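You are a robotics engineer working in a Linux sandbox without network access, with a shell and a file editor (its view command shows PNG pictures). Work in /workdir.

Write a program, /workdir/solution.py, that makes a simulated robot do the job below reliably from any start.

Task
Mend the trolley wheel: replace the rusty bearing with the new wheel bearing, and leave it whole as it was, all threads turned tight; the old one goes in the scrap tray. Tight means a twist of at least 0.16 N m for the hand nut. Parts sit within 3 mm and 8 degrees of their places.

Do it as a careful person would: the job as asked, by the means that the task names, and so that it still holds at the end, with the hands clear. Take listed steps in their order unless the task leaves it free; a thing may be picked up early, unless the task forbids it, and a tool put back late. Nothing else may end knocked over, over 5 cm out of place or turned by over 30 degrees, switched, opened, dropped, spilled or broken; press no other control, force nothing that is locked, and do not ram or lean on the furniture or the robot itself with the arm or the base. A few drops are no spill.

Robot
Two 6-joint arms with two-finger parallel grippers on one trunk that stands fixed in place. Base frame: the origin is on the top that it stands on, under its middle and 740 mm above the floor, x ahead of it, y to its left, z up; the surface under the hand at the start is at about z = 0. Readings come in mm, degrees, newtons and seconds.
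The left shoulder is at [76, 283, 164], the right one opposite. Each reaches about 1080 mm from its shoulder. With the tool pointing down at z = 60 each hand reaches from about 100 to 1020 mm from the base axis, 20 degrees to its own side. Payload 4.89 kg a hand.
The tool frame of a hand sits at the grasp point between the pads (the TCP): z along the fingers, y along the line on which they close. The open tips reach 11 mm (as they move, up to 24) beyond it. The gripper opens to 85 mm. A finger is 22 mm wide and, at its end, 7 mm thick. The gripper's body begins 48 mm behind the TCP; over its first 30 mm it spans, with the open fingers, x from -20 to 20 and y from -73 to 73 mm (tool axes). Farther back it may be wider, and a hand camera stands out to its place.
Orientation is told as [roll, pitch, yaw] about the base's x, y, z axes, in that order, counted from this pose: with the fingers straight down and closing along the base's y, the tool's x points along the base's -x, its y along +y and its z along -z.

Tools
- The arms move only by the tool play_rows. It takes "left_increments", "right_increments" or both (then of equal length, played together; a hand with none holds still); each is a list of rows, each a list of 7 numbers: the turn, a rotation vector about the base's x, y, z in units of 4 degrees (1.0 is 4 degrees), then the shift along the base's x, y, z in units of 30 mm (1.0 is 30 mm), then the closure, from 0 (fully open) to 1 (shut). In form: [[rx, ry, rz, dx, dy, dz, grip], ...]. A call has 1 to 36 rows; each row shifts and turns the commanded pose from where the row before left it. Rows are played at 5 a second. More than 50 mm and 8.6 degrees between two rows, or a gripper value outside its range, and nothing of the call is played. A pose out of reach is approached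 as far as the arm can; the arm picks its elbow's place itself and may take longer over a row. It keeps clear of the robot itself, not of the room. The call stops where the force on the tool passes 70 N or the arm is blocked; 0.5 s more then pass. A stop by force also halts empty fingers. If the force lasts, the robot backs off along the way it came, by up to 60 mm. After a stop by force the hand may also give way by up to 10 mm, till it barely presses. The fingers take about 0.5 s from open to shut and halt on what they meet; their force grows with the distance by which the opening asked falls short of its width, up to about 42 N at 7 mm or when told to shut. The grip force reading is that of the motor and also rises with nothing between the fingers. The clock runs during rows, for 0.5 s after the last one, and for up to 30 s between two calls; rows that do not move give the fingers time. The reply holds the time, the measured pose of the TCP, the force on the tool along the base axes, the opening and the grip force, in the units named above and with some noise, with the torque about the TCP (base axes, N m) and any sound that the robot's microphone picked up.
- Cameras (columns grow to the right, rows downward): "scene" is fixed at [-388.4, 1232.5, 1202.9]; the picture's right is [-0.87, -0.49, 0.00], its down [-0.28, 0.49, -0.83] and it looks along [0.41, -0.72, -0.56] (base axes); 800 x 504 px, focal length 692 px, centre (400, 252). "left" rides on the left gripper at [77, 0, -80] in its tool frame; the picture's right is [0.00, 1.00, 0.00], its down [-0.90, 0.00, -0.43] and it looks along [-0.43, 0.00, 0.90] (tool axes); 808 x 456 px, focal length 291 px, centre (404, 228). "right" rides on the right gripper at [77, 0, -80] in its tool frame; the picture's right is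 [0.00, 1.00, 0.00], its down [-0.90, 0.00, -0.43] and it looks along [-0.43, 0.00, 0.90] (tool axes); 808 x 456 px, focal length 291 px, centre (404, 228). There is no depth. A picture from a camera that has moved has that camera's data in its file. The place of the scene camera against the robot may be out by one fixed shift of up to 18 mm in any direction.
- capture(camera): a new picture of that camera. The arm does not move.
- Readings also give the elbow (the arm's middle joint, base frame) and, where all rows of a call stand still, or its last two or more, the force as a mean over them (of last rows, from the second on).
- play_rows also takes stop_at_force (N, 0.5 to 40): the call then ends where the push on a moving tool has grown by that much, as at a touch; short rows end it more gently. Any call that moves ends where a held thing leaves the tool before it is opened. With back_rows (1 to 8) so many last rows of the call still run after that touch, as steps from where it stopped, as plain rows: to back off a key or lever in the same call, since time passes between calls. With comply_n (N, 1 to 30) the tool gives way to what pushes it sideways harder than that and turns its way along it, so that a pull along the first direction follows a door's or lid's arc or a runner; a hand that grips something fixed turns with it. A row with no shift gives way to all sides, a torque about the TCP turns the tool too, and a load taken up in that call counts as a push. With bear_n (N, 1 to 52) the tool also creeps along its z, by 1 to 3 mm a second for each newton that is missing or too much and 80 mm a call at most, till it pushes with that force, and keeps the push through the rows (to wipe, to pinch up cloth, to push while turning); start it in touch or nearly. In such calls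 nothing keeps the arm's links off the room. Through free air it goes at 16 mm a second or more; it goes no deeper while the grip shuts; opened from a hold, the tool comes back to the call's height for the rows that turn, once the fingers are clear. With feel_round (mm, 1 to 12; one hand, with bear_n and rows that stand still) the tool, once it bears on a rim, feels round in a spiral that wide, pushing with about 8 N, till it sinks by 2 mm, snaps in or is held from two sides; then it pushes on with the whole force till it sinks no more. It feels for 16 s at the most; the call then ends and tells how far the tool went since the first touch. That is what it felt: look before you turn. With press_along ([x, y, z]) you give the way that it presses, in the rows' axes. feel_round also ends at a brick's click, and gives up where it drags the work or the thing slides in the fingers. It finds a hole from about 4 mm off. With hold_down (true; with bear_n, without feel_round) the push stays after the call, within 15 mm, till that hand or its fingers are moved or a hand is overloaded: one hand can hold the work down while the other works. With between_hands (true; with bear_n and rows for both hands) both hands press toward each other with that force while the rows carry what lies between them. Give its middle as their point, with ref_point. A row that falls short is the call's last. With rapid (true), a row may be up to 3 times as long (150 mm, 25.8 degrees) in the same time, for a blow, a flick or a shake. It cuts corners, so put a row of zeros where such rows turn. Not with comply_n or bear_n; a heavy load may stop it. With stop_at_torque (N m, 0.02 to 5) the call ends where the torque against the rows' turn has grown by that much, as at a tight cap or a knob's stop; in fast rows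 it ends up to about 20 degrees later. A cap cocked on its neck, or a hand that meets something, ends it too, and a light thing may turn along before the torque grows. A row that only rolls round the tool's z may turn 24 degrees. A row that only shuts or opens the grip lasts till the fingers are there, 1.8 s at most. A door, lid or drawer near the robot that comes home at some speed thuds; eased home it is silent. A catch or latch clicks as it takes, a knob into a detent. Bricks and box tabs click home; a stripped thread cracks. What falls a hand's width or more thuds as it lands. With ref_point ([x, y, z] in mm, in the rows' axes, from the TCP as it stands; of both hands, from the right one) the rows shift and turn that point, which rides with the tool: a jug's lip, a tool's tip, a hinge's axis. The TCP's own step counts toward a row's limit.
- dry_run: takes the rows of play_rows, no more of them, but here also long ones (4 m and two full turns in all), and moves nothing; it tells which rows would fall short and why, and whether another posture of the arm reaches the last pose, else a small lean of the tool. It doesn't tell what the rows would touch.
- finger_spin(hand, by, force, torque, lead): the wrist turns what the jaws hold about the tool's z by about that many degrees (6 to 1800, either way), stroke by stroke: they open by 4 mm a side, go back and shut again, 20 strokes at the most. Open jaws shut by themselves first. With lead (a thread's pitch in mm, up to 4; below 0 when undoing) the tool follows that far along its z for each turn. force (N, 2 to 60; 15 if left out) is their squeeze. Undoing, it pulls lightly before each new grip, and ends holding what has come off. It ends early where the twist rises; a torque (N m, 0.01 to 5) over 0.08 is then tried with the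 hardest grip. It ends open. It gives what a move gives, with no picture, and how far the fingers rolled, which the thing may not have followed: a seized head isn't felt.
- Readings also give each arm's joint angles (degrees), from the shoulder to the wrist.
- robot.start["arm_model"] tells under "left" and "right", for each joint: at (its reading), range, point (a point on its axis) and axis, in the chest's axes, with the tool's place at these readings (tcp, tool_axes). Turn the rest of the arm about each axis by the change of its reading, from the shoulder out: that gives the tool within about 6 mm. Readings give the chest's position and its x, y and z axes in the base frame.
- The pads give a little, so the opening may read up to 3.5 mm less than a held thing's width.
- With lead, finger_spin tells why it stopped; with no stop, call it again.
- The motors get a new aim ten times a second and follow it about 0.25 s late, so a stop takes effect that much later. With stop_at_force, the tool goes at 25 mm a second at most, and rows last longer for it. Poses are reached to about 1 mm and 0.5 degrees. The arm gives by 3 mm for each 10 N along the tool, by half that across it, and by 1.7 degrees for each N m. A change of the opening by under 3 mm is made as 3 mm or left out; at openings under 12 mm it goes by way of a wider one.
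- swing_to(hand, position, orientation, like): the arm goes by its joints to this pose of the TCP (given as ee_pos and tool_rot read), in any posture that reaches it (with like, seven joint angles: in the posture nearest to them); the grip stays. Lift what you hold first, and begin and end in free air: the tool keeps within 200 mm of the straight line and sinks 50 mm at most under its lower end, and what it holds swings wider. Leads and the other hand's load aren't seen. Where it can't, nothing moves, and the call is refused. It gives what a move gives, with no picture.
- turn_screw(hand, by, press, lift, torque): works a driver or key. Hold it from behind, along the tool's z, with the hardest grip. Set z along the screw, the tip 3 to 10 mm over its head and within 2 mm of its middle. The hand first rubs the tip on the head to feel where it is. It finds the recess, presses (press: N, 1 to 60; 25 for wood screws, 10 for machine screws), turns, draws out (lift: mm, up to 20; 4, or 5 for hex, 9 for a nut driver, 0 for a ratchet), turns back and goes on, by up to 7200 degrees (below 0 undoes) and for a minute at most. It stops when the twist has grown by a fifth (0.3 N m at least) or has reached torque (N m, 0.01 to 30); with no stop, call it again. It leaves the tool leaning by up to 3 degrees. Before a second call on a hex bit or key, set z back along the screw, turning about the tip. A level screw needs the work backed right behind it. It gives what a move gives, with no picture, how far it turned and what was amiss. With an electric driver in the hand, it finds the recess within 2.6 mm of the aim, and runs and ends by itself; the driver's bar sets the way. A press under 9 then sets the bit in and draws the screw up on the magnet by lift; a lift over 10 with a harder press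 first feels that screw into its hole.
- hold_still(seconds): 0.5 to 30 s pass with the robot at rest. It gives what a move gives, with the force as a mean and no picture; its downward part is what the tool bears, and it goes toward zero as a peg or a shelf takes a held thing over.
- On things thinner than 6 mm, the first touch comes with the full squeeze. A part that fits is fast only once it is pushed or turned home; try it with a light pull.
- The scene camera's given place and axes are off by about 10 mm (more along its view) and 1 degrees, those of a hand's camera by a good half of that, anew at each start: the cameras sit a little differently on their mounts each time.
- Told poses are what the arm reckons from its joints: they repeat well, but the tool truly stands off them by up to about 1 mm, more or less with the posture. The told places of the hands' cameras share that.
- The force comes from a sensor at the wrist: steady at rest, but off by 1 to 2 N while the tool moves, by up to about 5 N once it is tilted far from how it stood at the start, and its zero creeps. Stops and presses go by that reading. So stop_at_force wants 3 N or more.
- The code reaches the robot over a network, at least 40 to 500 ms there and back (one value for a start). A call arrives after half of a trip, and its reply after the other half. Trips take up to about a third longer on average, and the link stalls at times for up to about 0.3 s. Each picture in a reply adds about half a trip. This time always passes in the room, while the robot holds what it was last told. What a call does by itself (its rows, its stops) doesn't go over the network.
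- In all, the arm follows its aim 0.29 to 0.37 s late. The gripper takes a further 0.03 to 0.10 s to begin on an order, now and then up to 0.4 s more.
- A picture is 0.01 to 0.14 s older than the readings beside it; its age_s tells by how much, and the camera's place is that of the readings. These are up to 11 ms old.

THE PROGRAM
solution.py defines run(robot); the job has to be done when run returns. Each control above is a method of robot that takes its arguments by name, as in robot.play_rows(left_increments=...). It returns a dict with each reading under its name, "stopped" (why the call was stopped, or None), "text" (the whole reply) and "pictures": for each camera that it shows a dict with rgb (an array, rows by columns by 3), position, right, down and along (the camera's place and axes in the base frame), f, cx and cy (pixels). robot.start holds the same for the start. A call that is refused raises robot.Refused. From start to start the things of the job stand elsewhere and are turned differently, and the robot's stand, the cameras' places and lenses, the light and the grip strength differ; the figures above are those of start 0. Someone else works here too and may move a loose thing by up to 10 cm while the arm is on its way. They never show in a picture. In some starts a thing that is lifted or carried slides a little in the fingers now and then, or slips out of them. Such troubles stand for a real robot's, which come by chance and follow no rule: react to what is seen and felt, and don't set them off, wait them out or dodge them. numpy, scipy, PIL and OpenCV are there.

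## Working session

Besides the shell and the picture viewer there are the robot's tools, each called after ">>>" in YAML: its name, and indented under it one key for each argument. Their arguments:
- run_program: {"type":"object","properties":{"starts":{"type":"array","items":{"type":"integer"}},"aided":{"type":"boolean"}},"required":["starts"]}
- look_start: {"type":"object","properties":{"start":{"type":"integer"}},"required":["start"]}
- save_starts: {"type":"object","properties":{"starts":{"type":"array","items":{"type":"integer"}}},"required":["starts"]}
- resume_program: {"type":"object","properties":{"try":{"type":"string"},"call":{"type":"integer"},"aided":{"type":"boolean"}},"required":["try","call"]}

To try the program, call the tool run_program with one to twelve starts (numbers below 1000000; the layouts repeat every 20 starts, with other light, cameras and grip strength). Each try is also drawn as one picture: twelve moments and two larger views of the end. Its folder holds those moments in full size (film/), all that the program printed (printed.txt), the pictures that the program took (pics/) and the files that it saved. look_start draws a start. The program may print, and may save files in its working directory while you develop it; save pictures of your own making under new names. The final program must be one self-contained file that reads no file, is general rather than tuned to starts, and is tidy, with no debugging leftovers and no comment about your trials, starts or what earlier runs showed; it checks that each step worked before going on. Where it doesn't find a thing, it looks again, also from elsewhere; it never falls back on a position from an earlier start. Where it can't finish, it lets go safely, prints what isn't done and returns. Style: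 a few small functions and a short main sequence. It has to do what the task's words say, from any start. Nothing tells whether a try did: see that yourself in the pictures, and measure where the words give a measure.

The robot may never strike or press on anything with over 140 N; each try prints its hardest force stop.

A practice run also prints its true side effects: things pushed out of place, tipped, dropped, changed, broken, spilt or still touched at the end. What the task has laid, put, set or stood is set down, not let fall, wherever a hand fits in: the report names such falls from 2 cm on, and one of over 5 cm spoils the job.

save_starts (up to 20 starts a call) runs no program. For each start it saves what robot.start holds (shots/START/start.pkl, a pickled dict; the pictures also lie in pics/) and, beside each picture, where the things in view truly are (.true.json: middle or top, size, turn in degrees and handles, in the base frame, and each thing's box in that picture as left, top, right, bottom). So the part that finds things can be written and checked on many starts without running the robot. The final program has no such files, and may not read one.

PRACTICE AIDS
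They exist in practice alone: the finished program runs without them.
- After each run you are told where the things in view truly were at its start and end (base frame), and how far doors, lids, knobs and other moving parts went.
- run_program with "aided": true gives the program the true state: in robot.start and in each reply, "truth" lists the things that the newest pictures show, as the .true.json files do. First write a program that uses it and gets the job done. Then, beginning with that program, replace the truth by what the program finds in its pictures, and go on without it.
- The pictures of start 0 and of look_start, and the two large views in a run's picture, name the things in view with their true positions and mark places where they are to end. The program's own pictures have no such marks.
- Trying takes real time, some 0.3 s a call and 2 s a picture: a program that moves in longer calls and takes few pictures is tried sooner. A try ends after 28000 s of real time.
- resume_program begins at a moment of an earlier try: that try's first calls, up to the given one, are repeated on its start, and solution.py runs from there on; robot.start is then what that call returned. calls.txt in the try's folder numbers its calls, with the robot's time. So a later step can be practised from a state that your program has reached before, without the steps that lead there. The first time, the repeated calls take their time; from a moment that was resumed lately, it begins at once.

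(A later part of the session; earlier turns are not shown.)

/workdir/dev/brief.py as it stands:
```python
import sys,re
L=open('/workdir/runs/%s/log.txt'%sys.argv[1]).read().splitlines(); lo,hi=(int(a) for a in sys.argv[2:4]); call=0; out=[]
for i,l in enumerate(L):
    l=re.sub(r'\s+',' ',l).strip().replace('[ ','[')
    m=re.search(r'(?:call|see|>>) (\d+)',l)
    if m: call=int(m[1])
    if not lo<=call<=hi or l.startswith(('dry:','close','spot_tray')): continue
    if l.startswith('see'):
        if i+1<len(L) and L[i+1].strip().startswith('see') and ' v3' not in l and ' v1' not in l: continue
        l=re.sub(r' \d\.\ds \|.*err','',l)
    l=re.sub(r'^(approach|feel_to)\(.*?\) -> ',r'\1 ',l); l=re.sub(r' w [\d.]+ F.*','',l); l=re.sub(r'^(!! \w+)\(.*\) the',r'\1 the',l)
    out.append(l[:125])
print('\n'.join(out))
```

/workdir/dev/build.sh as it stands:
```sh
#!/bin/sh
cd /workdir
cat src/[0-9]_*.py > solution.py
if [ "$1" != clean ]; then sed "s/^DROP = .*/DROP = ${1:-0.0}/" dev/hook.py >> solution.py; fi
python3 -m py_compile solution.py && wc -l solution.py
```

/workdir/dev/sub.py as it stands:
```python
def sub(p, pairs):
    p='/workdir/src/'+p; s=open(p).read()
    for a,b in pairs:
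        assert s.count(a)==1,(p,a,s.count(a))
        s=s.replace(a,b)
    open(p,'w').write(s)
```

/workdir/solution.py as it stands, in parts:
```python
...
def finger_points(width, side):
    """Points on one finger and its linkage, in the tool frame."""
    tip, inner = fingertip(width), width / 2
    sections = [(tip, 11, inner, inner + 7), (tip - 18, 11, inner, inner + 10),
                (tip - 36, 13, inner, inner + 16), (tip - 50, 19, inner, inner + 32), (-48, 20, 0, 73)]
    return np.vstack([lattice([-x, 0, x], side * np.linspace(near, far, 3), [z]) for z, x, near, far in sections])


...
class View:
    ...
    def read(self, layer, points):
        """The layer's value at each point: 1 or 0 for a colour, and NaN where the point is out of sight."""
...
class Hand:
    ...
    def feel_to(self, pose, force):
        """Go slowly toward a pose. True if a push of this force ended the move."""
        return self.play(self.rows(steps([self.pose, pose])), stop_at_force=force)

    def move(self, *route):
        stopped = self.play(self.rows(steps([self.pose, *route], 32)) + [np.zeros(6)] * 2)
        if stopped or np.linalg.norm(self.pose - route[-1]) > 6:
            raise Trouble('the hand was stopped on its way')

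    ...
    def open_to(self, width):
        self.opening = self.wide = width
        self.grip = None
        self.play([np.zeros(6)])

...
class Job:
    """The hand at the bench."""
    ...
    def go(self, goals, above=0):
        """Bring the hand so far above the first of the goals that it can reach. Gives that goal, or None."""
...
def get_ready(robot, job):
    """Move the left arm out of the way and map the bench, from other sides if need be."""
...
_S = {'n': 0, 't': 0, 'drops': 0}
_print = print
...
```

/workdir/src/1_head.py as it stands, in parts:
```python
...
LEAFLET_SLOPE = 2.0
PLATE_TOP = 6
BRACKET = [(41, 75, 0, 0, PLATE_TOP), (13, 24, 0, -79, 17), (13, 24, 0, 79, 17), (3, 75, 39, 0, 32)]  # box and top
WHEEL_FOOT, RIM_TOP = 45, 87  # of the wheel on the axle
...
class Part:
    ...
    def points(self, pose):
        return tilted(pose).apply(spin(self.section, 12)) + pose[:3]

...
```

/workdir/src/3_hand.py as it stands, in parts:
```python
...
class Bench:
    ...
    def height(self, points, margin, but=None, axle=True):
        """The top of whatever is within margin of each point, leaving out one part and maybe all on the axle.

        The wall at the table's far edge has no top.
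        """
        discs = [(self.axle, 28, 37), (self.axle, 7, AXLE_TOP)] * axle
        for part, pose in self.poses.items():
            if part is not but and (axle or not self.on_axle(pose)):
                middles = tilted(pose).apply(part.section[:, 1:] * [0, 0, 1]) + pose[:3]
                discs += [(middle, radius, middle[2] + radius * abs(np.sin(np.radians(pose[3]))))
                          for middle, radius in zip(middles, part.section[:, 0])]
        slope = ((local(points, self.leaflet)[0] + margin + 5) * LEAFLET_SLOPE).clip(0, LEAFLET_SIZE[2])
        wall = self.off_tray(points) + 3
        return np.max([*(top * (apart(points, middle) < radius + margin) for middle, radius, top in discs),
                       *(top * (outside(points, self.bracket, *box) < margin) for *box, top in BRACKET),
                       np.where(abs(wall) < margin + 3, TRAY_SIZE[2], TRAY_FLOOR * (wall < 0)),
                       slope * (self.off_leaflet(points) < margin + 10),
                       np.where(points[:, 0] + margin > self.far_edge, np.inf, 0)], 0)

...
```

```bash
cd /workdir && cat > dev/feelwall.py <<'E'

def _wall_run(robot):
    job = Job(robot); get_ready(robot, job); b = job.bench; hand = job.hand
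    hand.open_to(30)
    for z in (150, 40):
        p = np.array([b.far_edge - 70, -380, z, -60, 0.])
        job.go([p]); hand.feel_to(p + [90, 0, 0, 0, 0], 3)
        pts = hand.turn.apply(finger_points(hand.width, 1)) + hand.pose[:3]
        _print('edge', b.far_edge, 'z', z, 'touch at', pts[:, 0].max(), _S['read']['right_ft_force'])
        hand.move(p)
_run = _wall_run
E
dev/build.sh 0.0 && cat dev/feelwall.py >> solution.py
```

```text
1182 solution.py
```

>>> run_program:
  starts: [62,69,73,76]
  aided: true

```text
start 62: the program crashed; ended at 81 s after 52 calls; force stops 0; side effects: none; picture: runs/039_start62/film.png
truly, at the start (base frame, mm): wheel bearing middle [243.0, -84.0, 10.0], turned 74.0 degrees; thread guard middle [204.0, 32.0, 113.0], turned -90.0 degrees; spoked wheel middle [204.0, 32.0, 72.0], turned -90.0 degrees; hand nut middle [204.0, 32.0, 135.0], turned -90.0 degrees; hub cap middle [204.0, 32.0, 156.0], turned -90.0 degrees; leaflet middle [459.0, 124.0, 133.0], turned -93.0 degrees; light switch rocker middle [586.0, 550.0, 453.0], turned to 7.0 degrees (shut -7.0, open 7.0)
truly, at the end (base frame, mm): thread guard middle [204.0, 32.0, 113.0], turned -90.0 degrees; spoked wheel middle [204.0, 32.0, 72.0], turned -90.0 degrees; hand nut middle [204.0, 32.0, 135.0], turned -90.0 degrees; hub cap middle [204.0, 32.0, 156.0], turned -90.0 degrees; scrap tray middle [162.0, -270.0, 15.0], turned 132.0 degrees
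truly, parts that move: light switch rocker turns from -7 (shut) to 7 (open) degrees: 7 at the start, 7 to 7 on the way, 7 at the end
edge 584.0 z 150 touch at 548.6436703151579 [0.4, 1.6, 2.2]
edge 584.0 z 40 touch at 600.064001336036 [-1.1, 0.6, 3.0]
Traceback (most recent call last):
  File "solution.py", line 1182, in run
    _run(_Rob(robot)); print('end t', _S['t'], 'calls', _S['n'], 'test drops', _S['drops'], 'cpu %.0f' % _time.process_time())
    ~~~~^^^^^^^^^^^^^
  File "solution.py", line 1192, in _wall_run
    hand.move(p)
    ~~~~~~~~~^^^
  File "solution.py", line 1130, in g
    try: r = f(self, *a, **k)
             ~^^^^^^^^^^^^^^^
  File "solution.py", line 572, in move
    raise Trouble('the hand was stopped on its way')
<run_path>.Trouble: the hand was stopped on its way

start 69: the program ran to its end; ended at 92 s after 50 calls; force stops 0; side effects: none; picture: runs/039_start69/film.png
truly, at the start (base frame, mm): wheel bearing middle [290.0, -70.0, 10.0], turned 148.0 degrees; thread guard middle [354.0, 82.0, 32.0], turned -90.0 degrees; thread guard middle [354.0, 82.0, 113.0], turned -90.0 degrees; spoked wheel middle [354.0, 82.0, 72.0], turned -90.0 degrees; axle collar middle [354.0, 82.0, 123.0], turned -90.0 degrees; hand nut middle [354.0, 82.0, 135.0], turned -90.0 degrees; hub cap middle [354.0, 82.0, 156.0], turned -90.0 degrees; scrap tray top [427.0, -229.0, 4.0], turned -84.0 degrees; leaflet middle [600.0, 82.0, 133.0], turned -89.0 degrees; scrap tray middle [427.0, -229.0, 15.0], turned -84.0 degrees
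truly, at the end (base frame, mm): thread guard middle [354.0, 82.0, 32.0], turned -90.0 degrees; thread guard middle [354.0, 82.0, 113.0], turned -90.0 degrees; spoked wheel middle [354.0, 82.0, 72.0], turned -90.0 degrees; axle collar middle [354.0, 82.0, 123.0], turned -90.0 degrees; hand nut middle [354.0, 82.0, 135.0], turned -90.0 degrees; hub cap middle [354.0, 82.0, 156.0], turned -90.0 degrees; scrap tray top [427.0, -229.0, 4.0], turned -84.0 degrees; scrap tray middle [427.0, -229.0, 15.0], turned -84.0 degrees
edge 732.0 z 150 touch at 749.9582983345385 [-2.7, 1.1, -0.3]
edge 732.0 z 40 touch at 750.2388536147391 [-3.3, 1.0, 0.0]
end t 91.9 calls 50 test drops 0 cpu 8

start 73: the program ran to its end; ended at 91 s after 50 calls; force stops 0; side effects: none; picture: runs/039_start73/film.png
truly, at the start (base frame, mm): wheel bearing middle [221.0, -72.0, 10.0], turned -79.0 degrees; thread guard middle [254.0, 82.0, 113.0], turned -90.0 degrees; spoked wheel middle [254.0, 82.0, 72.0], turned -90.0 degrees; hand nut middle [254.0, 82.0, 135.0], turned -90.0 degrees; hub cap middle [254.0, 82.0, 156.0], turned -90.0 degrees; scrap tray top [275.0, -279.0, 4.0], turned -173.0 degrees; leaflet middle [493.0, 22.0, 133.0], turned -91.0 degrees
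truly, at the end (base frame, mm): wheel bearing middle [221.0, -72.0, 10.0], turned -79.0 degrees; thread guard middle [254.0, 82.0, 113.0], turned -90.0 degrees; spoked wheel middle [254.0, 82.0, 72.0], turned -90.0 degrees; hand nut middle [254.0, 82.0, 135.0], turned -90.0 degrees; hub cap middle [254.0, 82.0, 156.0], turned -90.0 degrees; scrap tray top [275.0, -277.0, 4.0], turned -173.0 degrees; scrap tray middle [275.0, -277.0, 15.0], turned -173.0 degrees; leaflet middle [493.0, 22.0, 133.0], turned -91.0 degrees
edge 632.0 z 150 touch at 650.1321736382826 [-2.8, 1.2, 0.0]
edge 632.0 z 40 touch at 649.8689599592922 [-3.2, 0.8, -0.5]
end t 91.1 calls 50 test drops 0 cpu 8

start 76: the program ran to its end; ended at 89 s after 50 calls; force stops 0; side effects: none; picture: runs/039_start76/film.png
truly, at the start (base frame, mm): wheel bearing middle [199.0, -224.0, 10.0], turned 131.0 degrees; thread guard middle [304.0, -18.0, 32.0], turned -90.0 degrees; thread guard middle [304.0, -18.0, 113.0], turned -90.0 degrees; spoked wheel middle [304.0, -18.0, 72.0], turned -90.0 degrees; axle collar middle [304.0, -18.0, 123.0], turned -90.0 degrees; hand nut middle [304.0, -18.0, 135.0], turned -90.0 degrees; hub cap middle [304.0, -18.0, 156.0], turned -90.0 degrees; scrap tray top [452.0, -261.0, 4.0], turned -114.0 degrees; leaflet middle [539.0, 71.0, 133.0], turned -85.0 degrees; scrap tray middle [452.0, -261.0, 15.0], turned -114.0 degrees
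truly, at the end (base frame, mm): wheel bearing middle [199.0, -224.0, 10.0], turned 131.0 degrees; thread guard middle [304.0, -18.0, 32.0], turned -90.0 degrees; thread guard middle [304.0, -18.0, 113.0], turned -90.0 degrees; spoked wheel middle [304.0, -18.0, 72.0], turned -90.0 degrees; hand nut middle [304.0, -18.0, 135.0], turned -90.0 degrees; scrap tray top [452.0, -261.0, 4.0], turned -114.0 degrees; scrap tray middle [452.0, -261.0, 15.0], turned -114.0 degrees
edge 684.0 z 150 touch at 700.3037152576946 [1.0, 0.5, -0.1]
edge 684.0 z 40 touch at 700.1177325862033 [0.6, -0.3, 0.9]
end t 89.1 calls 50 test drops 0 cpu 8
```

```bash
cd /workdir && python3 - <<'E'
exec(open('dev/sub.py').read())
sub('3_hand.py',[
("np.where(points[:, 0] + margin > self.far_edge, np.inf, 0)","np.where(points[:, 0] + margin > self.far_edge + WALL_GAP, np.inf, 0)"),
("The wall at the table's far edge has no top.","The wall behind the table has no top.")])
sub('1_head.py',[("PLATE_TOP = 6\n","WALL_GAP = 11  # the least room between the table's far edge and the wall\nPLATE_TOP = 6\n")])
E
dev/build.sh 0.0 && cat dev/wall.py >> solution.py
```

```text
1183 solution.py
```

>>> run_program:
  starts: [62,73,74,77]
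  aided: true

```text
start 62: the program ran to its end; ended at 1214 s after 675 calls; force stops 0; side effects: none; picture: runs/040_start62/film.png
truly, at the start (base frame, mm): wheel bearing middle [243.0, -84.0, 10.0], turned 74.0 degrees; thread guard middle [204.0, 32.0, 113.0], turned -90.0 degrees; spoked wheel middle [204.0, 32.0, 72.0], turned -90.0 degrees; hand nut middle [204.0, 32.0, 135.0], turned -90.0 degrees; hub cap middle [204.0, 32.0, 156.0], turned -90.0 degrees; leaflet middle [459.0, 124.0, 133.0], turned -93.0 degrees; light switch rocker middle [586.0, 550.0, 453.0], turned to 7.0 degrees (shut -7.0, open 7.0)
truly, at the end (base frame, mm): wheel bearing middle [243.0, -84.0, 10.0], turned 74.0 degrees; thread guard middle [204.0, 32.0, 113.0], turned -90.0 degrees; spoked wheel middle [205.0, 32.0, 72.0], turned -89.0 degrees; hand nut middle [204.0, 32.0, 135.0], turned -152.0 degrees; hub cap middle [204.0, 32.0, 156.0], turned 105.0 degrees; scrap tray top [162.0, -270.0, 4.0], turned 132.0 degrees; leaflet middle [459.0, 124.0, 133.0], turned -93.0 degrees; scrap tray middle [162.0, -270.0, 15.0], turned 132.0 degrees
truly, parts that move: light switch rocker turns from -7 (shut) to 7 (open) degrees: 7 at the start, 7 to 7 on the way, 7 at the end
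The wheel is whole.
end t 1213.7 calls 675 test drops 0 cpu 44

start 73: the program ran to its end; ended at 1261 s after 635 calls; force stops 0; side effects: none; picture: runs/040_start73/film.png
truly, at the start (base frame, mm): wheel bearing middle [221.0, -72.0, 10.0], turned -79.0 degrees; thread guard middle [254.0, 82.0, 113.0], turned -90.0 degrees; spoked wheel middle [254.0, 82.0, 72.0], turned -90.0 degrees; hand nut middle [254.0, 82.0, 135.0], turned -90.0 degrees; hub cap middle [254.0, 82.0, 156.0], turned -90.0 degrees; scrap tray top [275.0, -279.0, 4.0], turned -173.0 degrees; leaflet middle [493.0, 22.0, 133.0], turned -91.0 degrees
truly, at the end (base frame, mm): wheel bearing middle [221.0, -72.0, 10.0], turned -79.0 degrees; wheel bearing middle [610.0, -450.0, 10.0], turned 151.0 degrees; thread guard middle [254.0, 82.0, 32.0], turned -90.0 degrees; thread guard middle [109.0, 120.0, 6.0], turned -90.0 degrees; spacer tube middle [628.0, -277.0, 16.0], turned -164.0 degrees; spoked wheel middle [465.0, -344.0, 27.0], turned -91.0 degrees; axle collar middle [308.0, -48.0, 5.0], turned -105.0 degrees; hand nut middle [304.0, 224.0, 8.0], turned -134.0 degrees; hub cap middle [615.0, -369.0, 10.0], turned -165.0 degrees; rusty bearing middle [254.0, 82.0, 47.0], turned -90.0 degrees; scrap tray top [275.0, -279.0, 4.0], turned -173.0 degrees; scrap tray middle [275.0, -279.0, 15.0], turned -173.0 degrees; leaflet middle [493.0, 22.0, 133.0], turned -91.0 degrees
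Stopped the spacer is out of reach
end t 1260.7 calls 635 test drops 0 cpu 50

start 74: the program ran to its end; ended at 1041 s after 575 calls; force stops 0; side effects: none; picture: runs/040_start74/film.png
truly, at the start (base frame, mm): wheel bearing middle [68.0, -113.0, 10.0], turned 27.0 degrees; thread guard middle [254.0, 82.0, 113.0], turned -90.0 degrees; spoked wheel middle [254.0, 82.0, 72.0], turned -90.0 degrees; hand nut middle [254.0, 82.0, 135.0], turned -90.0 degrees; hub cap middle [254.0, 82.0, 156.0], turned -90.0 degrees; scrap tray top [205.0, -115.0, 4.0], turned 93.0 degrees; leaflet middle [489.0, 151.0, 133.0], turned -87.0 degrees
truly, at the end (base frame, mm): wheel bearing middle [68.0, -113.0, 10.0], turned 27.0 degrees; thread guard middle [255.0, 82.0, 113.0], turned -90.0 degrees; spoked wheel middle [254.0, 82.0, 72.0], turned -90.0 degrees; hand nut middle [254.0, 82.0, 135.0], turned -106.0 degrees; hub cap middle [254.0, 82.0, 156.0], turned 0.0 degrees; scrap tray top [205.0, -115.0, 4.0], turned 93.0 degrees; leaflet middle [489.0, 151.0, 133.0], turned -87.0 degrees; scrap tray middle [205.0, -115.0, 15.0], turned 93.0 degrees
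The wheel is whole.
end t 1041.4 calls 575 test drops 0 cpu 34

start 77: the program ran to its end; ended at 1114 s after 552 calls; force stops 0; side effects: none; picture: runs/040_start77/film.png
truly, at the start (base frame, mm): wheel bearing middle [193.0, -183.0, 10.0], turned 153.0 degrees; wheel bearing middle [254.0, 82.0, 98.0], turned -90.0 degrees; thread guard middle [254.0, 82.0, 32.0], turned -90.0 degrees; thread guard middle [254.0, 82.0, 113.0], turned -90.0 degrees; spoked wheel middle [254.0, 82.0, 72.0], turned -90.0 degrees; axle collar middle [254.0, 82.0, 123.0], turned -90.0 degrees; hand nut middle [254.0, 82.0, 135.0], turned -90.0 degrees; hub cap middle [254.0, 82.0, 156.0], turned -90.0 degrees; scrap tray top [314.0, -66.0, 4.0], turned -167.0 degrees; leaflet middle [508.0, 144.0, 133.0], turned -92.0 degrees; scrap tray middle [314.0, -66.0, 15.0], turned -167.0 degrees
truly, at the end (base frame, mm): wheel bearing middle [193.0, -183.0, 10.0], turned 153.0 degrees; wheel bearing middle [254.0, 82.0, 98.0], turned -91.0 degrees; thread guard middle [254.0, 82.0, 32.0], turned -90.0 degrees; thread guard middle [254.0, 82.0, 113.0], turned 179.0 degrees; spoked wheel middle [255.0, 82.0, 72.0], turned -90.0 degrees; axle collar middle [254.0, 82.0, 123.0], turned -91.0 degrees; hand nut middle [254.0, 82.0, 135.0], turned -155.0 degrees; hub cap middle [254.0, 82.0, 156.0], turned -90.0 degrees; scrap tray top [314.0, -66.0, 4.0], turned -167.0 degrees; scrap tray middle [314.0, -66.0, 15.0], turned -167.0 degrees; leaflet middle [508.0, 144.0, 133.0], turned -92.0 degrees
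The wheel is whole.
end t 1114.1 calls 552 test drops 0 cpu 34
```

```bash
cd /workdir; grep -h "tighten" runs/040_start*/log.txt; grep -h "PLACED" runs/040_start73/log.txt; python3 dev/sum.py 040 73| cut -c1-150 | head -14; python3 dev/brief.py 040_start73 280 345 | head -40
```

```text
   tighten() -> z 154.3 T 0.24
   tighten() -> z 154.1 T 0.28
   tighten() -> z 154.4 T 0.26
== PLACED spacer [ 619.4 -280.    16.     0.    46.1] 632.0
== PLACED hub cap [ 615.  -369.6   10.2    0.    37.6] 632.0
== PLACED upper bearing [ 609.8 -450.1    9.5    0.    -2.6] 632.0
--- 040_start73
      found 230 spacer [0. 0. 0. 0. 0.] fit 0.00 v1 0.0s | thread guard err [-109. -120. -6.] tilt 0
      found 291 hub cap [ 614.9 -370.1 10.2 0. 27.7] fit 0.78 v3 0.4s | hub cap err [-0.1 -1.1 0.2] tilt 0
      found 349 upper bearing [ 610. -450.1 9.5 0. -0.6] fit 0.62 v3 0.6s | wheel bearing err [ 0. -0.1 -0.5] tilt 180
   !! feel_to: the spacer is not in the fingers 358
      found 391 spacer [0. 0. 0. 0. 0.] fit 0.00 v1 0.0s | thread guard err [-109. -120. -6.] tilt 0
   !! approach: the spacer is out of reach 391
      found 421 spacer [0. 0. 0. 0. 0.] fit 0.00 v1 0.0s | thread guard err [-109. -120. -6.] tilt 0
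   !! approach: the spacer is out of reach 421
      found 451 spacer [0. 0. 0. 0. 0.] fit 0.00 v1 0.0s | thread guard err [-109. -120. -6.] tilt 0
   !! approach: the spacer is out of reach 451
      found 481 spacer [0. 0. 0. 0. 0.] fit 0.00 v1 0.0s | thread guard err [-109. -120. -6.] tilt 0
   !! approach: the spacer is out of reach 481
      found 512 spacer [0. 0. 0. 0. 0.] fit 0.00 v1 0.0s | thread guard err [-109. -120. -6.] tilt 0
== search(hub cap,_) t 576.0 call 281
see 281 hub cap [615. -369.6 10.2 0. 16. ] fit 0.76 v7 1.2s
see 291 hub cap [614.9 -370.1 10.2 0. 27.7] fit 0.78 v3 [-0.1 -1.1 0.2] tilt 0
see 291 hub cap [0. 0. 0. 0. 0.] fit 0.00 v3 [-109. -120. -6.] tilt 0
== WALL upper bearing
== pick_up(upper bearing) t 594.6 call 291
approach ('grip-33', False, array([134.7, -113.2, 91.1, -32.9, 134.8]))
see 296 upper bearing [129.2 -108. 9.5 0. 2.3] fit 0.76 v1 0.2s
feel_to False [133.5 -113.4 27.7 -33.3 135.1]
see 298 upper bearing [128.9 -108.1 9.5 0. -0.9] fit 0.59 v1 0.0s
feel_to False [133.7 -113.5 42. -33.2 135.1]
== set_down(_,0) t 612.8 call 300
feel_to True [603.2 -452. 27. -32.9 15.1]
see 309 upper bearing [609.8 -450.1 9.5 0. -2.6] fit 0.50 v1 [-0.2 -0.1 -0.5] tilt 180
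== PLACED upper bearing [609.8 -450.1 9.5 0. -2.6] 632.0
== recover(upper bearing,1) t 636.1 call 309
feel_to False [602.3 -451.6 157.2 -32.7 14.9]
== search(upper bearing,_) t 696.6 call 339
see 339 upper bearing [610.9 -450.1 9.5 0. 4.2] fit 0.54 v7 [-4.1 -81.1 -0.5] tilt 0
```

```bash
cd /workdir && dev/build.sh 0.0
```

```text
1183 solution.py
```

>>> run_program:
  starts: [300,301,302,303,304,305,306,307,308,309,310,311]
  aided: true

```text
start 300: the program ran to its end; ended at 859 s after 489 calls; force stops 0; side effects: none; picture: runs/041_start300/film.png
truly, at the start (base frame, mm): wheel bearing middle [109.0, 22.0, 10.0], turned 177.0 degrees; thread guard middle [254.0, 82.0, 113.0], turned -90.0 degrees; spoked wheel middle [254.0, 82.0, 72.0], turned -90.0 degrees; axle collar middle [254.0, 82.0, 123.0], turned -90.0 degrees; hand nut middle [254.0, 82.0, 135.0], turned -90.0 degrees; hub cap middle [254.0, 82.0, 156.0], turned -90.0 degrees; scrap tray top [282.0, -180.0, 4.0], turned 27.0 degrees; leaflet middle [497.0, 33.0, 133.0], turned -87.0 degrees; scrap tray middle [282.0, -180.0, 15.0], turned 27.0 degrees
truly, at the end (base frame, mm): thread guard middle [255.0, 82.0, 113.0], turned -90.0 degrees; spoked wheel middle [254.0, 82.0, 72.0], turned -90.0 degrees; axle collar middle [254.0, 82.0, 123.0], turned -90.0 degrees; hand nut middle [254.0, 82.0, 135.0], turned -149.0 degrees; hub cap middle [254.0, 82.0, 156.0], turned -90.0 degrees; rusty bearing middle [282.0, -179.0, 14.0], turned -75.0 degrees; scrap tray top [282.0, -180.0, 4.0], turned 27.0 degrees; leaflet middle [497.0, 33.0, 133.0], turned -87.0 degrees; scrap tray middle [282.0, -180.0, 15.0], turned 27.0 degrees
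The wheel is mended and the rusty bearing is in the scrap tray.
end t 859.2 calls 489 test drops 0 cpu 34

start 301: the program ran to its end; ended at 783 s after 405 calls; force stops 0; side effects: none; picture: runs/041_start301/film.png
truly, at the start (base frame, mm): wheel bearing middle [391.0, -48.0, 10.0], turned 136.0 degrees; wheel bearing middle [354.0, 82.0, 98.0], turned -90.0 degrees; thread guard middle [354.0, 82.0, 32.0], turned -90.0 degrees; thread guard middle [354.0, 82.0, 113.0], turned -90.0 degrees; spoked wheel middle [354.0, 82.0, 72.0], turned -90.0 degrees; axle collar middle [354.0, 82.0, 123.0], turned -90.0 degrees; hand nut middle [354.0, 82.0, 135.0], turned -90.0 degrees; hub cap middle [354.0, 82.0, 156.0], turned -90.0 degrees; scrap tray top [260.0, -101.0, 4.0], turned 37.0 degrees; leaflet middle [567.0, 0.0, 133.0], turned -83.0 degrees
truly, at the end (base frame, mm): wheel bearing middle [354.0, 82.0, 47.0], turned 136.0 degrees; wheel bearing middle [354.0, 82.0, 98.0], turned -90.0 degrees; thread guard middle [354.0, 82.0, 32.0], turned -90.0 degrees; thread guard middle [354.0, 82.0, 113.0], turned -90.0 degrees; spoked wheel middle [354.0, 82.0, 72.0], turned -90.0 degrees; axle collar middle [354.0, 82.0, 123.0], turned -90.0 degrees; hand nut middle [354.0, 82.0, 135.0], turned -125.0 degrees; hub cap middle [354.0, 82.0, 156.0], turned -91.0 degrees; rusty bearing middle [261.0, -101.0, 14.0], turned -60.0 degrees; scrap tray top [260.0, -102.0, 4.0], turned 37.0 degrees; leaflet middle [567.0, 0.0, 133.0], turned -83.0 degrees; scrap tray middle [260.0, -102.0, 15.0], turned 37.0 degrees
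The wheel is mended and the rusty bearing is in the scrap tray.
end t 782.9 calls 405 test drops 0 cpu 26

start 302: the program ran to its end; ended at 938 s after 467 calls; force stops 0; side effects: none; picture: runs/041_start302/film.png
truly, at the start (base frame, mm): wheel bearing middle [243.0, -84.0, 10.0], turned 74.0 degrees; thread guard middle [204.0, 32.0, 113.0], turned -90.0 degrees; spoked wheel middle [204.0, 32.0, 72.0], turned -90.0 degrees; hand nut middle [204.0, 32.0, 135.0], turned -90.0 degrees; hub cap middle [204.0, 32.0, 156.0], turned -90.0 degrees; scrap tray top [162.0, -270.0, 4.0], turned 132.0 degrees; leaflet middle [459.0, 124.0, 133.0], turned -93.0 degrees
truly, at the end (base frame, mm): thread guard middle [204.0, 32.0, 113.0], turned -90.0 degrees; spoked wheel middle [204.0, 32.0, 72.0], turned -91.0 degrees; hand nut middle [204.0, 32.0, 135.0], turned -146.0 degrees; hub cap middle [204.0, 32.0, 156.0], turned -90.0 degrees; rusty bearing middle [155.0, -266.0, 14.0], turned -14.0 degrees; scrap tray top [162.0, -270.0, 4.0], turned 132.0 degrees; leaflet middle [459.0, 124.0, 133.0], turned -93.0 degrees; scrap tray middle [162.0, -270.0, 15.0], turned 132.0 degrees
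The wheel is mended and the rusty bearing is in the scrap tray.
end t 937.6 calls 467 test drops 0 cpu 28

start 303: the program ran to its end; ended at 780 s after 377 calls; force stops 0; side effects: none; picture: runs/041_start303/film.png
truly, at the start (base frame, mm): wheel bearing middle [28.0, -131.0, 10.0], turned -33.0 degrees; thread guard middle [254.0, 82.0, 113.0], turned -90.0 degrees; spoked wheel middle [254.0, 82.0, 72.0], turned -90.0 degrees; hand nut middle [254.0, 82.0, 135.0], turned -90.0 degrees; hub cap middle [254.0, 82.0, 156.0], turned -90.0 degrees; scrap tray top [279.0, -91.0, 4.0], turned -142.0 degrees; leaflet middle [520.0, 115.0, 133.0], turned -90.0 degrees
truly, at the end (base frame, mm): thread guard middle [255.0, 82.0, 113.0], turned -90.0 degrees; spoked wheel middle [253.0, 82.0, 72.0], turned -90.0 degrees; hand nut middle [254.0, 82.0, 135.0], turned -155.0 degrees; hub cap middle [254.0, 82.0, 156.0], turned -90.0 degrees; rusty bearing middle [279.0, -91.0, 14.0], turned -60.0 degrees; scrap tray top [279.0, -91.0, 4.0], turned -142.0 degrees; leaflet middle [520.0, 115.0, 133.0], turned -90.0 degrees; scrap tray middle [279.0, -91.0, 15.0], turned -142.0 degrees
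The wheel is mended and the rusty bearing is in the scrap tray.
end t 779.9 calls 377 test drops 0 cpu 23

start 304: the program ran to its end; ended at 1089 s after 569 calls; force stops 0; side effects: none; picture: runs/041_start304/film.png
truly, at the start (base frame, mm): wheel bearing middle [115.0, -27.0, 10.0], turned -17.0 degrees; thread guard middle [204.0, 82.0, 113.0], turned -90.0 degrees; spoked wheel middle [204.0, 82.0, 72.0], turned -90.0 degrees; hand nut middle [204.0, 82.0, 135.0], turned -90.0 degrees; hub cap middle [204.0, 82.0, 156.0], turned -90.0 degrees; scrap tray top [156.0, -151.0, 4.0], turned 78.0 degrees; leaflet middle [459.0, 51.0, 133.0], turned -88.0 degrees
truly, at the end (base frame, mm): thread guard middle [204.0, 82.0, 113.0], turned -90.0 degrees; spoked wheel middle [204.0, 82.0, 72.0], turned -89.0 degrees; hand nut middle [204.0, 82.0, 135.0], turned -175.0 degrees; hub cap middle [204.0, 82.0, 156.0], turned -90.0 degrees; rusty bearing middle [155.0, -151.0, 14.0], turned -15.0 degrees; scrap tray top [156.0, -151.0, 4.0], turned 78.0 degrees; leaflet middle [459.0, 51.0, 133.0], turned -88.0 degrees; scrap tray middle [156.0, -151.0, 15.0], turned 78.0 degrees
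The wheel is mended and the rusty bearing is in the scrap tray.
end t 1088.5 calls 569 test drops 0 cpu 43

start 305: the program ran to its end; ended at 942 s after 492 calls; force stops 0; side effects: none; picture: runs/041_start305/film.png
truly, at the start (base frame, mm): wheel bearing middle [186.0, -180.0, 10.0], turned 53.0 degrees; thread guard middle [304.0, 82.0, 113.0], turned -90.0 degrees; spoked wheel middle [304.0, 82.0, 72.0], turned -90.0 degrees; hand nut middle [304.0, 82.0, 135.0], turned -90.0 degrees; hub cap middle [304.0, 82.0, 156.0], turned -90.0 degrees; scrap tray top [456.0, -131.0, 4.0], turned -3.0 degrees; leaflet middle [552.0, 148.0, 133.0], turned -90.0 degrees; scrap tray middle [456.0, -131.0, 15.0], turned -3.0 degrees
truly, at the end (base frame, mm): thread guard middle [304.0, 83.0, 113.0], turned -90.0 degrees; spoked wheel middle [304.0, 83.0, 72.0], turned -90.0 degrees; hand nut middle [304.0, 82.0, 135.0], turned -156.0 degrees; hub cap middle [304.0, 82.0, 156.0], turned -98.0 degrees; rusty bearing middle [457.0, -131.0, 14.0], turned -90.0 degrees; scrap tray top [457.0, -131.0, 4.0], turned -3.0 degrees; leaflet middle [552.0, 148.0, 133.0], turned -90.0 degrees; scrap tray middle [457.0, -131.0, 15.0], turned -3.0 degrees
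The wheel is mended and the rusty bearing is in the scrap tray.
end t 941.6 calls 492 test drops 0 cpu 34

start 306: the program ran to its end; ended at 794 s after 415 calls; force stops 0; side effects: none; picture: runs/041_start306/film.png
truly, at the start (base frame, mm): wheel bearing middle [51.0, -163.0, 10.0], turned -113.0 degrees; thread guard middle [254.0, -18.0, 113.0], turned -90.0 degrees; spoked wheel middle [254.0, -18.0, 72.0], turned -90.0 degrees; hand nut middle [254.0, -18.0, 135.0], turned -90.0 degrees; hub cap middle [254.0, -18.0, 156.0], turned -90.0 degrees; scrap tray top [366.0, -302.0, 4.0], turned -84.0 degrees; leaflet middle [460.0, 37.0, 133.0], turned -96.0 degrees
truly, at the end (base frame, mm): thread guard middle [254.0, -18.0, 113.0], turned -90.0 degrees; spoked wheel middle [255.0, -17.0, 72.0], turned -90.0 degrees; hand nut middle [254.0, -18.0, 135.0], turned -129.0 degrees; hub cap middle [254.0, -18.0, 156.0], turned -90.0 degrees; rusty bearing middle [363.0, -302.0, 14.0], turned -90.0 degrees; scrap tray top [366.0, -303.0, 4.0], turned -84.0 degrees; leaflet middle [460.0, 37.0, 133.0], turned -96.0 degrees; scrap tray middle [366.0, -303.0, 15.0], turned -84.0 degrees
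The wheel is mended and the rusty bearing is in the scrap tray.
end t 794.3 calls 415 test drops 0 cpu 27

start 307: the program ran to its end; ended at 858 s after 454 calls; force stops 0; side effects: none; picture: runs/041_start307/film.png
truly, at the start (base frame, mm): wheel bearing middle [18.0, -91.0, 10.0], turned 9.0 degrees; wheel bearing middle [254.0, 82.0, 98.0], turned -90.0 degrees; thread guard middle [254.0, 82.0, 32.0], turned -90.0 degrees; thread guard middle [254.0, 82.0, 113.0], turned -90.0 degrees; spoked wheel middle [254.0, 82.0, 72.0], turned -90.0 degrees; axle collar middle [254.0, 82.0, 123.0], turned -90.0 degrees; hand nut middle [254.0, 82.0, 135.0], turned -90.0 degrees; hub cap middle [254.0, 82.0, 156.0], turned -90.0 degrees; rusty bearing middle [254.0, 82.0, 47.0], turned -90.0 degrees; leaflet middle [486.0, 99.0, 133.0], turned -96.0 degrees; light switch rocker middle [636.0, 600.0, 453.0], turned to 7.0 degrees (shut -7.0, open 7.0)
truly, at the end (base frame, mm): wheel bearing middle [254.0, 82.0, 47.0], turned 54.0 degrees; wheel bearing middle [254.0, 82.0, 98.0], turned -90.0 degrees; thread guard middle [254.0, 82.0, 32.0], turned -90.0 degrees; thread guard middle [254.0, 82.0, 113.0], turned -90.0 degrees; spoked wheel middle [254.0, 83.0, 72.0], turned -90.0 degrees; axle collar middle [254.0, 82.0, 123.0], turned -15.0 degrees; hand nut middle [254.0, 82.0, 135.0], turned -151.0 degrees; hub cap middle [254.0, 82.0, 156.0], turned -90.0 degrees; rusty bearing middle [250.0, -192.0, 14.0], turned 0.0 degrees; scrap tray top [251.0, -193.0, 4.0], turned -95.0 degrees; leaflet middle [486.0, 99.0, 133.0], turned -96.0 degrees; scrap tray middle [251.0, -193.0, 15.0], turned -95.0 degrees
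truly, parts that move: light switch rocker turns from -7 (shut) to 7 (open) degrees: 7 at the start, 7 to 7 on the way, 7 at the end
The wheel is mended and the rusty bearing is in the scrap tray.
end t 857.5 calls 454 test drops 0 cpu 30

start 308: the program ran to its end; ended at 746 s after 406 calls; force stops 0; side effects: none; picture: runs/041_start308/film.png
truly, at the start (base frame, mm): wheel bearing middle [434.0, -50.0, 10.0], turned 2.0 degrees; wheel bearing middle [354.0, 82.0, 98.0], turned -90.0 degrees; thread guard middle [354.0, 82.0, 32.0], turned -90.0 degrees; thread guard middle [354.0, 82.0, 113.0], turned -90.0 degrees; spoked wheel middle [354.0, 82.0, 72.0], turned -90.0 degrees; axle collar middle [354.0, 82.0, 123.0], turned -90.0 degrees; hand nut middle [354.0, 82.0, 135.0], turned -90.0 degrees; hub cap middle [354.0, 82.0, 156.0], turned -90.0 degrees; scrap tray top [207.0, -197.0, 4.0], turned -179.0 degrees; leaflet middle [589.0, -1.0, 133.0], turned -94.0 degrees
truly, at the end (base frame, mm): wheel bearing middle [354.0, 82.0, 47.0], turned 31.0 degrees; wheel bearing middle [354.0, 82.0, 98.0], turned -90.0 degrees; thread guard middle [354.0, 82.0, 32.0], turned -90.0 degrees; thread guard middle [354.0, 82.0, 113.0], turned -90.0 degrees; spoked wheel middle [354.0, 81.0, 72.0], turned -90.0 degrees; axle collar middle [354.0, 82.0, 123.0], turned -90.0 degrees; hand nut middle [354.0, 82.0, 135.0], turned -127.0 degrees; hub cap middle [354.0, 82.0, 156.0], turned -90.0 degrees; rusty bearing middle [208.0, -197.0, 14.0], turned -45.0 degrees; scrap tray top [207.0, -197.0, 4.0], turned -179.0 degrees; leaflet middle [589.0, -1.0, 133.0], turned -94.0 degrees; scrap tray middle [207.0, -197.0, 15.0], turned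 -179.0 degrees
The wheel is mended and the rusty bearing is in the scrap tray.
end t 746.0 calls 406 test drops 0 cpu 26

start 309: the program ran to its end; ended at 915 s after 492 calls; force stops 0; side effects: none; picture: runs/041_start309/film.png
truly, at the start (base frame, mm): wheel bearing middle [290.0, -70.0, 10.0], turned 148.0 degrees; thread guard middle [354.0, 82.0, 32.0], turned -90.0 degrees; thread guard middle [354.0, 82.0, 113.0], turned -90.0 degrees; spoked wheel middle [354.0, 82.0, 72.0], turned -90.0 degrees; axle collar middle [354.0, 82.0, 123.0], turned -90.0 degrees; hand nut middle [354.0, 82.0, 135.0], turned -90.0 degrees; hub cap middle [354.0, 82.0, 156.0], turned -90.0 degrees; scrap tray top [427.0, -229.0, 4.0], turned -84.0 degrees; leaflet middle [600.0, 82.0, 133.0], turned -89.0 degrees; scrap tray middle [427.0, -229.0, 15.0], turned -84.0 degrees
truly, at the end (base frame, mm): thread guard middle [355.0, 82.0, 32.0], turned -90.0 degrees; thread guard middle [354.0, 82.0, 113.0], turned -89.0 degrees; spoked wheel middle [354.0, 82.0, 72.0], turned -90.0 degrees; axle collar middle [354.0, 82.0, 123.0], turned -90.0 degrees; hand nut middle [354.0, 82.0, 135.0], turned -153.0 degrees; hub cap middle [354.0, 82.0, 156.0], turned -90.0 degrees; rusty bearing middle [428.0, -230.0, 14.0], turned -164.0 degrees; scrap tray top [427.0, -229.0, 4.0], turned -84.0 degrees; leaflet middle [600.0, 82.0, 133.0], turned -89.0 degrees; scrap tray middle [427.0, -229.0, 15.0], turned -84.0 degrees
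The wheel is mended and the rusty bearing is in the scrap tray.
end t 914.7 calls 492 test drops 0 cpu 34

start 310: the program ran to its end; ended at 751 s after 395 calls; force stops 0; side effects: none; picture: runs/041_start310/film.png
truly, at the start (base frame, mm): wheel bearing middle [341.0, 115.0, 10.0], turned -78.0 degrees; wheel bearing middle [254.0, 82.0, 98.0], turned -90.0 degrees; thread guard middle [254.0, 82.0, 32.0], turned -90.0 degrees; thread guard middle [254.0, 82.0, 113.0], turned -90.0 degrees; spoked wheel middle [254.0, 82.0, 72.0], turned -90.0 degrees; axle collar middle [254.0, 82.0, 123.0], turned -90.0 degrees; hand nut middle [254.0, 82.0, 135.0], turned -90.0 degrees; hub cap middle [254.0, 82.0, 156.0], turned -90.0 degrees; scrap tray top [198.0, -177.0, 4.0], turned -78.0 degrees; light switch rocker middle [636.0, 600.0, 453.0], turned to 7.0 degrees (shut -7.0, open 7.0); leaflet middle [480.0, 48.0, 133.0], turned -91.0 degrees
truly, at the end (base frame, mm): wheel bearing middle [254.0, 82.0, 47.0], turned -46.0 degrees; wheel bearing middle [254.0, 82.0, 98.0], turned -90.0 degrees; thread guard middle [254.0, 82.0, 32.0], turned -90.0 degrees; thread guard middle [254.0, 82.0, 113.0], turned -90.0 degrees; spoked wheel middle [254.0, 82.0, 72.0], turned -90.0 degrees; axle collar middle [255.0, 82.0, 123.0], turned -90.0 degrees; hand nut middle [254.0, 82.0, 135.0], turned -22.0 degrees; hub cap middle [254.0, 82.0, 156.0], turned -90.0 degrees; rusty bearing middle [199.0, -176.0, 14.0], turned -2.0 degrees; scrap tray top [198.0, -177.0, 4.0], turned -78.0 degrees; leaflet middle [480.0, 48.0, 133.0], turned -91.0 degrees; scrap tray middle [198.0, -177.0, 15.0], turned -78.0 degrees
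truly, parts that move: light switch rocker turns from -7 (shut) to 7 (open) degrees: 7 at the start, 7 to 7 on the way, 7 at the end
The wheel is mended and the rusty bearing is in the scrap tray.
end t 751.0 calls 395 test drops 0 cpu 23

start 311: the program ran to its end; ended at 848 s after 460 calls; force stops 0; side effects: none; picture: runs/041_start311/film.png
truly, at the start (base frame, mm): wheel bearing middle [173.0, -121.0, 10.0], turned -65.0 degrees; thread guard middle [354.0, 32.0, 113.0], turned -90.0 degrees; spoked wheel middle [354.0, 32.0, 72.0], turned -90.0 degrees; axle collar middle [354.0, 32.0, 123.0], turned -90.0 degrees; hand nut middle [354.0, 32.0, 135.0], turned -90.0 degrees; hub cap middle [354.0, 32.0, 156.0], turned -90.0 degrees; scrap tray top [513.0, -163.0, 4.0], turned -96.0 degrees; leaflet middle [595.0, 140.0, 133.0], turned -89.0 degrees; scrap tray middle [513.0, -163.0, 15.0], turned -96.0 degrees
truly, at the end (base frame, mm): thread guard middle [353.0, 32.0, 113.0], turned -23.0 degrees; spoked wheel middle [355.0, 33.0, 72.0], turned -90.0 degrees; axle collar middle [354.0, 33.0, 123.0], turned -101.0 degrees; hand nut middle [354.0, 32.0, 135.0], turned -126.0 degrees; hub cap middle [354.0, 32.0, 156.0], turned -90.0 degrees; rusty bearing middle [511.0, -162.0, 14.0], turned -90.0 degrees; scrap tray top [513.0, -163.0, 4.0], turned -96.0 degrees; leaflet middle [595.0, 140.0, 133.0], turned -89.0 degrees; scrap tray middle [513.0, -163.0, 15.0], turned -96.0 degrees
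The wheel is mended and the rusty bearing is in the scrap tray.
end t 848.2 calls 460 test drops 0 cpu 30
```

```bash
cd /workdir; grep "tighten" runs/041_start*/log.txt | sed 's/runs.041_start//;s/.log.txt//' | tr '\n' ';'; echo; python3 dev/sum.py 041 | cut -c1-140 | grep -v "The wheel is m"; grep -n "hand nut" -A9 runs/041_start310/log.txt | tail -42 | cut -c1-170
```

```text
300:   tighten() -> z 153.7 T 0.26;301:   tighten() -> z 154.4 T 0.24;302:   tighten() -> z 154.4 T 0.24;303:   tighten() -> z 154.6 T 0.24;304:   tighten() -> z 154.5 T 0.24;305:   tighten() -> z 154.7 T 0.25;306:   tighten() -> z 154.1 T 0.26;307:   tighten() -> z 154.6 T 0.25;308:   tighten() -> z 154.3 T 0.24;309:   tighten() -> z 154.2 T 0.24;310:   tighten() -> z 154.4 T 0.28;311:   tighten() -> z 153.7 T 0.28;
--- 041_start300
   !! feel_to: the spacer is not in the fingers 178
      found 232 spacer [254.2 81.4 72. 0. -12.9] fit 0.40 v3 0.3s
   !! move: the new bearing is not in the fingers 281
      found 316 new bearing [137.8 29.2 9.5 0. 3.5] fit 0.62 v3 0.5s
--- 041_start301
      found 386 hub cap [ 430. -196.8 10.2 0. 6.8] fit 0.68 v3 0.3s | hub cap err [-1. 0.2 0.2] tilt 0
--- 041_start302
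      found 286 rusty bearing [ 155.2 -265.1 13.5 0. 5.7] fit 0.61 v3 0.6s | rusty bearing err [ 0.2 0.9 -0.5] tilt 0
--- 041_start303
--- 041_start304
   !! pick_up: the hand nut is stuck 107
      found 151 hand nut [203.8 81.7 145.5 0. -8.1] fit 0.42 v3 0.3s | hand nut err [-0.2 -0.3 -0.5] tilt 0
   !! feel_to: the upper bearing is not in the fingers 212
      found 247 upper bearing [204.1 82.6 97.5 0. 4.7] fit 0.57 v3 0.7s | wheel bearing err [ 0.1 0.6 -0.5] tilt 180
   !! feel_to: the wheel is not in the fingers 271
      found 306 wheel [203.8 82.4 72. 0. 9.1] fit 0.51 v3 0.8s | spacer tube err [-0.2 0.4 0. ] tilt 0
      found 428 wheel [ 366.3 -244.6 27. 0. 11.4] fit 0.53 v3 0.8s | spoked wheel err [0.3 0.4 0. ] tilt 0
--- 041_start305
   !! feel_to: the upper bearing is not in the fingers 147
      found 182 upper bearing [303.4 82.7 97.5 0. 7.1] fit 0.58 v3 0.6s | wheel bearing err [-0.6 0.7 -0.5] tilt 180
   !! feel_to: the spacer is not in the fingers 224
      found 259 spacer [ 438.5 -449.6 16. 0. 2.5] fit 0.65 v3 0.4s | spacer tube err [0.5 0.4 0. ] tilt 0
      found 473 hand nut [303.4 83.4 135.5 0. 4.1] fit 0.49 v3 0.3s | hand nut err [-0.6 1.4 0.5] tilt 0
--- 041_start306
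      found 274 wheel [185.8 186.8 27. 0. 10. ] fit 0.59 v3 0.9s | spoked wheel err [-0.2 0.8 0. ] tilt 0
--- 041_start307
      found 80 hand nut [254.5 80.9 135.5 0. -21.7] fit 0.50 v3 0.3s | hand nut err [ 0.5 -1.1 0.5] tilt 0
      found 260 new bearing [ -68.9 -119.3 9.5 0. 2.4] fit 0.69 v3 0.6s
      found 380 axle collar [254.2 81.5 122.5 0. -0.1] fit 0.61 v3 0.3s | axle collar err [ 0.2 -0.5 -0.5] tilt 0
--- 041_start308
      found 281 upper bearing [ 413.1 -141.1 9.5 0. -7.6] fit 0.76 v3 0.6s | wheel bearing err [ 0.1 -0.1 -0.5] tilt 180
--- 041_start309
   !! feel_to: the upper bearing is not in the fingers 146
      found 181 upper bearing [354.3 82.3 97.5 0. -5.7] fit 0.62 v3 0.6s | wheel bearing err [ 0.3 0.3 -0.5] tilt 180
   !! move: the spacer is not in the fingers 276
      found 313 spacer [441.7 83.8 16. 0. 1.3] fit 0.71 v3 0.3s | spacer tube err [ 0.7 -0.2 0. ] tilt 0
      found 473 hand nut [354.7 82. 135.5 0. -1.2] fit 0.52 v3 0.3s | hand nut err [ 0.7 -0. 0.5] tilt 0
--- 041_start310
--- 041_start311
      found 253 spacer [ 434.4 -332. 16. 0. 18.8] fit 0.70 v3 0.5s | spacer tube err [-0.6 1. 0. ] tilt 0
   !! move: the thread guard is not in the fingers 316
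      found 352 thread guard [310.7 161.4 5.5 0. -25.7] fit 0.73 v3 0.5s | thread guard err [-1.3 0.4 -0.5] tilt 0
23-   close(grip0) -> None [ 254.2   81.6  155.6   -0.1 -111.7] w 38.8 F [-0.9, -0.2, -0.2]
24-   feel_to([253.8  81.5 164.4  -0.2 220.3],4) -> True [253.8  81.5 157.4  -0.2 220.4] w 38.8 F [-0.6, 0.3, -0.1]
25-   close(grip0) -> None [ 254.1   81.7  157.5    0.  -112. ] w 39.1 F [1.7, -1.1, 0.3]
26-   feel_to([254.1  81.8 165.9   0.  220.2],4) -> True [254.1  81.8 158.9   0.  220.4] w 38.8 F [0.0, -0.7, -0.7]
27-   close(grip0) -> None [ 254.7   82.3  159.     0.  -111.3] w 38.8 F [-1.8, 0.7, 1.0]
--
38:   see 116 hand nut [284.  -64.1   7.5   0.   80.3] fit 0.57 v1 0.1s | hand nut err [-0.  -1.1 -0.5] tilt 0
39-== pick_up(axle collar) t 195.4 call 116
40-   approach(axle collar) -> ('grip0', True, array([255.1,  82.3, 208.8,   0. ,  -0.1]))
41-   see 120 axle collar [255.3  81.7 122.5   0.   29.7] fit 0.56 v1 0.1s | axle collar err [ 1.3 -0.3 -0.5] tilt 0
42-   feel_to([254.7  81.9 144.    0.    0. ],4) -> False [254.9  82.1 143.9   0.   -0.1] w 40.0 F [-0.2, 0.0, 0.6]
43-   close(grip0) -> None [254.8  82.1 143.9  -0.1  -0.1] w 26.0 F [0.2, -0.2, 0.8]
44-   feel_to([254.8  82.1 198.   -0.1  -0.1],14) -> False [254.3  81.8 197.9   0.   -0.1] w 26.0 F [0.4, -0.5, -0.6]
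45-== set_down(_,0) t 208.0 call 123
46-   feel_to([ 288. -128.   14.    0.    0.],3) -> True [ 288.6 -127.8   25.6    0.1   -0.1] w 26.0 F [-0.2, -0.4, 0.8]
47-   see 130 axle collar [ 287.5 -127.6    4.5    0.    13.4] fit 0.66 v1 0.1s | axle collar err [ 0.5  0.4 -0.5] tilt 0
--
161:== pick_up(hand nut) t 555.3 call 317
162:   approach(hand nut) -> ('grip0', True, array([284. , -64.5,  90.7,  -0.3, -60.2]))
163:   see 322 hand nut [283.6 -63.4   7.5   0.    4.4] fit 0.59 v1 0.1s | hand nut err [-0.4 -0.4 -0.5] tilt 0
164-   feel_to([283.6 -63.4  25.2   0.  -60. ],4) -> False [283.2 -63.2  25.    0.  -59.8] w 53.9 F [0.6, -0.3, 0.1]
165:   see 324 hand nut [283.3 -63.3   7.5   0.   15.8] fit 0.59 v1 0.0s | hand nut err [-0.7 -0.3 -0.5] tilt 0
166-   close(grip0) -> None [284.1 -63.8  25.3   0.1 -59.8] w 40.0 F [0.3, -1.3, 1.3]
167-   feel_to([284.1 -63.8  40.3   0.1 -59.8],14) -> False [283.8 -63.4  40.1   0.1 -59.8] w 40.0 F [0.3, -0.6, -1.7]
168-== put_on() t 568.0 call 326
169-   feel_to([254.7  82.2 155.2   0.    0. ],6) -> True [254.4  82.1 163.5   0.    0.3] w 40.0 F [0.5, 0.0, 1.2]
170-   close(grip0) -> None [254.6  82.3 163.7   0.  220.1] w 40.0 F [-0.8, 0.3, 1.3]
171-   close(grip0) -> None [255.2  82.6 162.9   0.  220.3] w 40.0 F [0.0, -1.0, 1.3]
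172-   close(grip0) -> None [254.3  81.8 161.2   0.2 220.3] w 40.0 F [-1.9, 1.4, 1.1]
173-   close(grip0) -> None [254.9  82.4 159.3   0.3 220.4] w 39.7 F [-0.3, 0.6, 0.0]
174-   close(grip0) -> None [254.8  82.5 158.4   0.  220.3] w 39.7 F [-1.0, 1.4, 1.2]
--
179:   see 376 hand nut [255.   81.5 135.5   0.   -9.7] fit 0.42 v1 0.1s | hand nut err [ 1.  -0.5  0.5] tilt 0
180-== pick_up(hub cap) t 721.3 call 376
181-   approach(hub cap) -> ('grip0', True, array([175.4, -47.6,  92.1,   0. ,  15.2]))
182-   see 380 hub cap [175.3 -48.3  10.2   0.   19.3] fit 0.77 v1 0.1s | hub cap err [ 0.3 -0.3  0.2] tilt 0
183-   feel_to([175.3 -48.3  26.9   0.   15. ],4) -> False [174.7 -48.8  27.    0.5  14.7] w 41.9 F [-0.7, -1.1, 0.9]
184-   see 382 hub cap [175.5 -48.4  10.2   0.   30.7] fit 0.71 v1 0.0s | hub cap err [ 0.5 -0.4  0.2] tilt 0
185-   close(grip0) -> None [174.8 -48.8  27.1   0.4  14.7] w 27.9 F [0.0, -1.2, 0.5]
186-   feel_to([174.8 -48.8  42.1   0.4  14.7],20) -> False [174.6 -48.9  42.    0.1  14.7] w 27.9 F [-0.1, -0.8, -1.0]
187-== put_on() t 734.8 call 384
188-      >> 388 heard: snap
```

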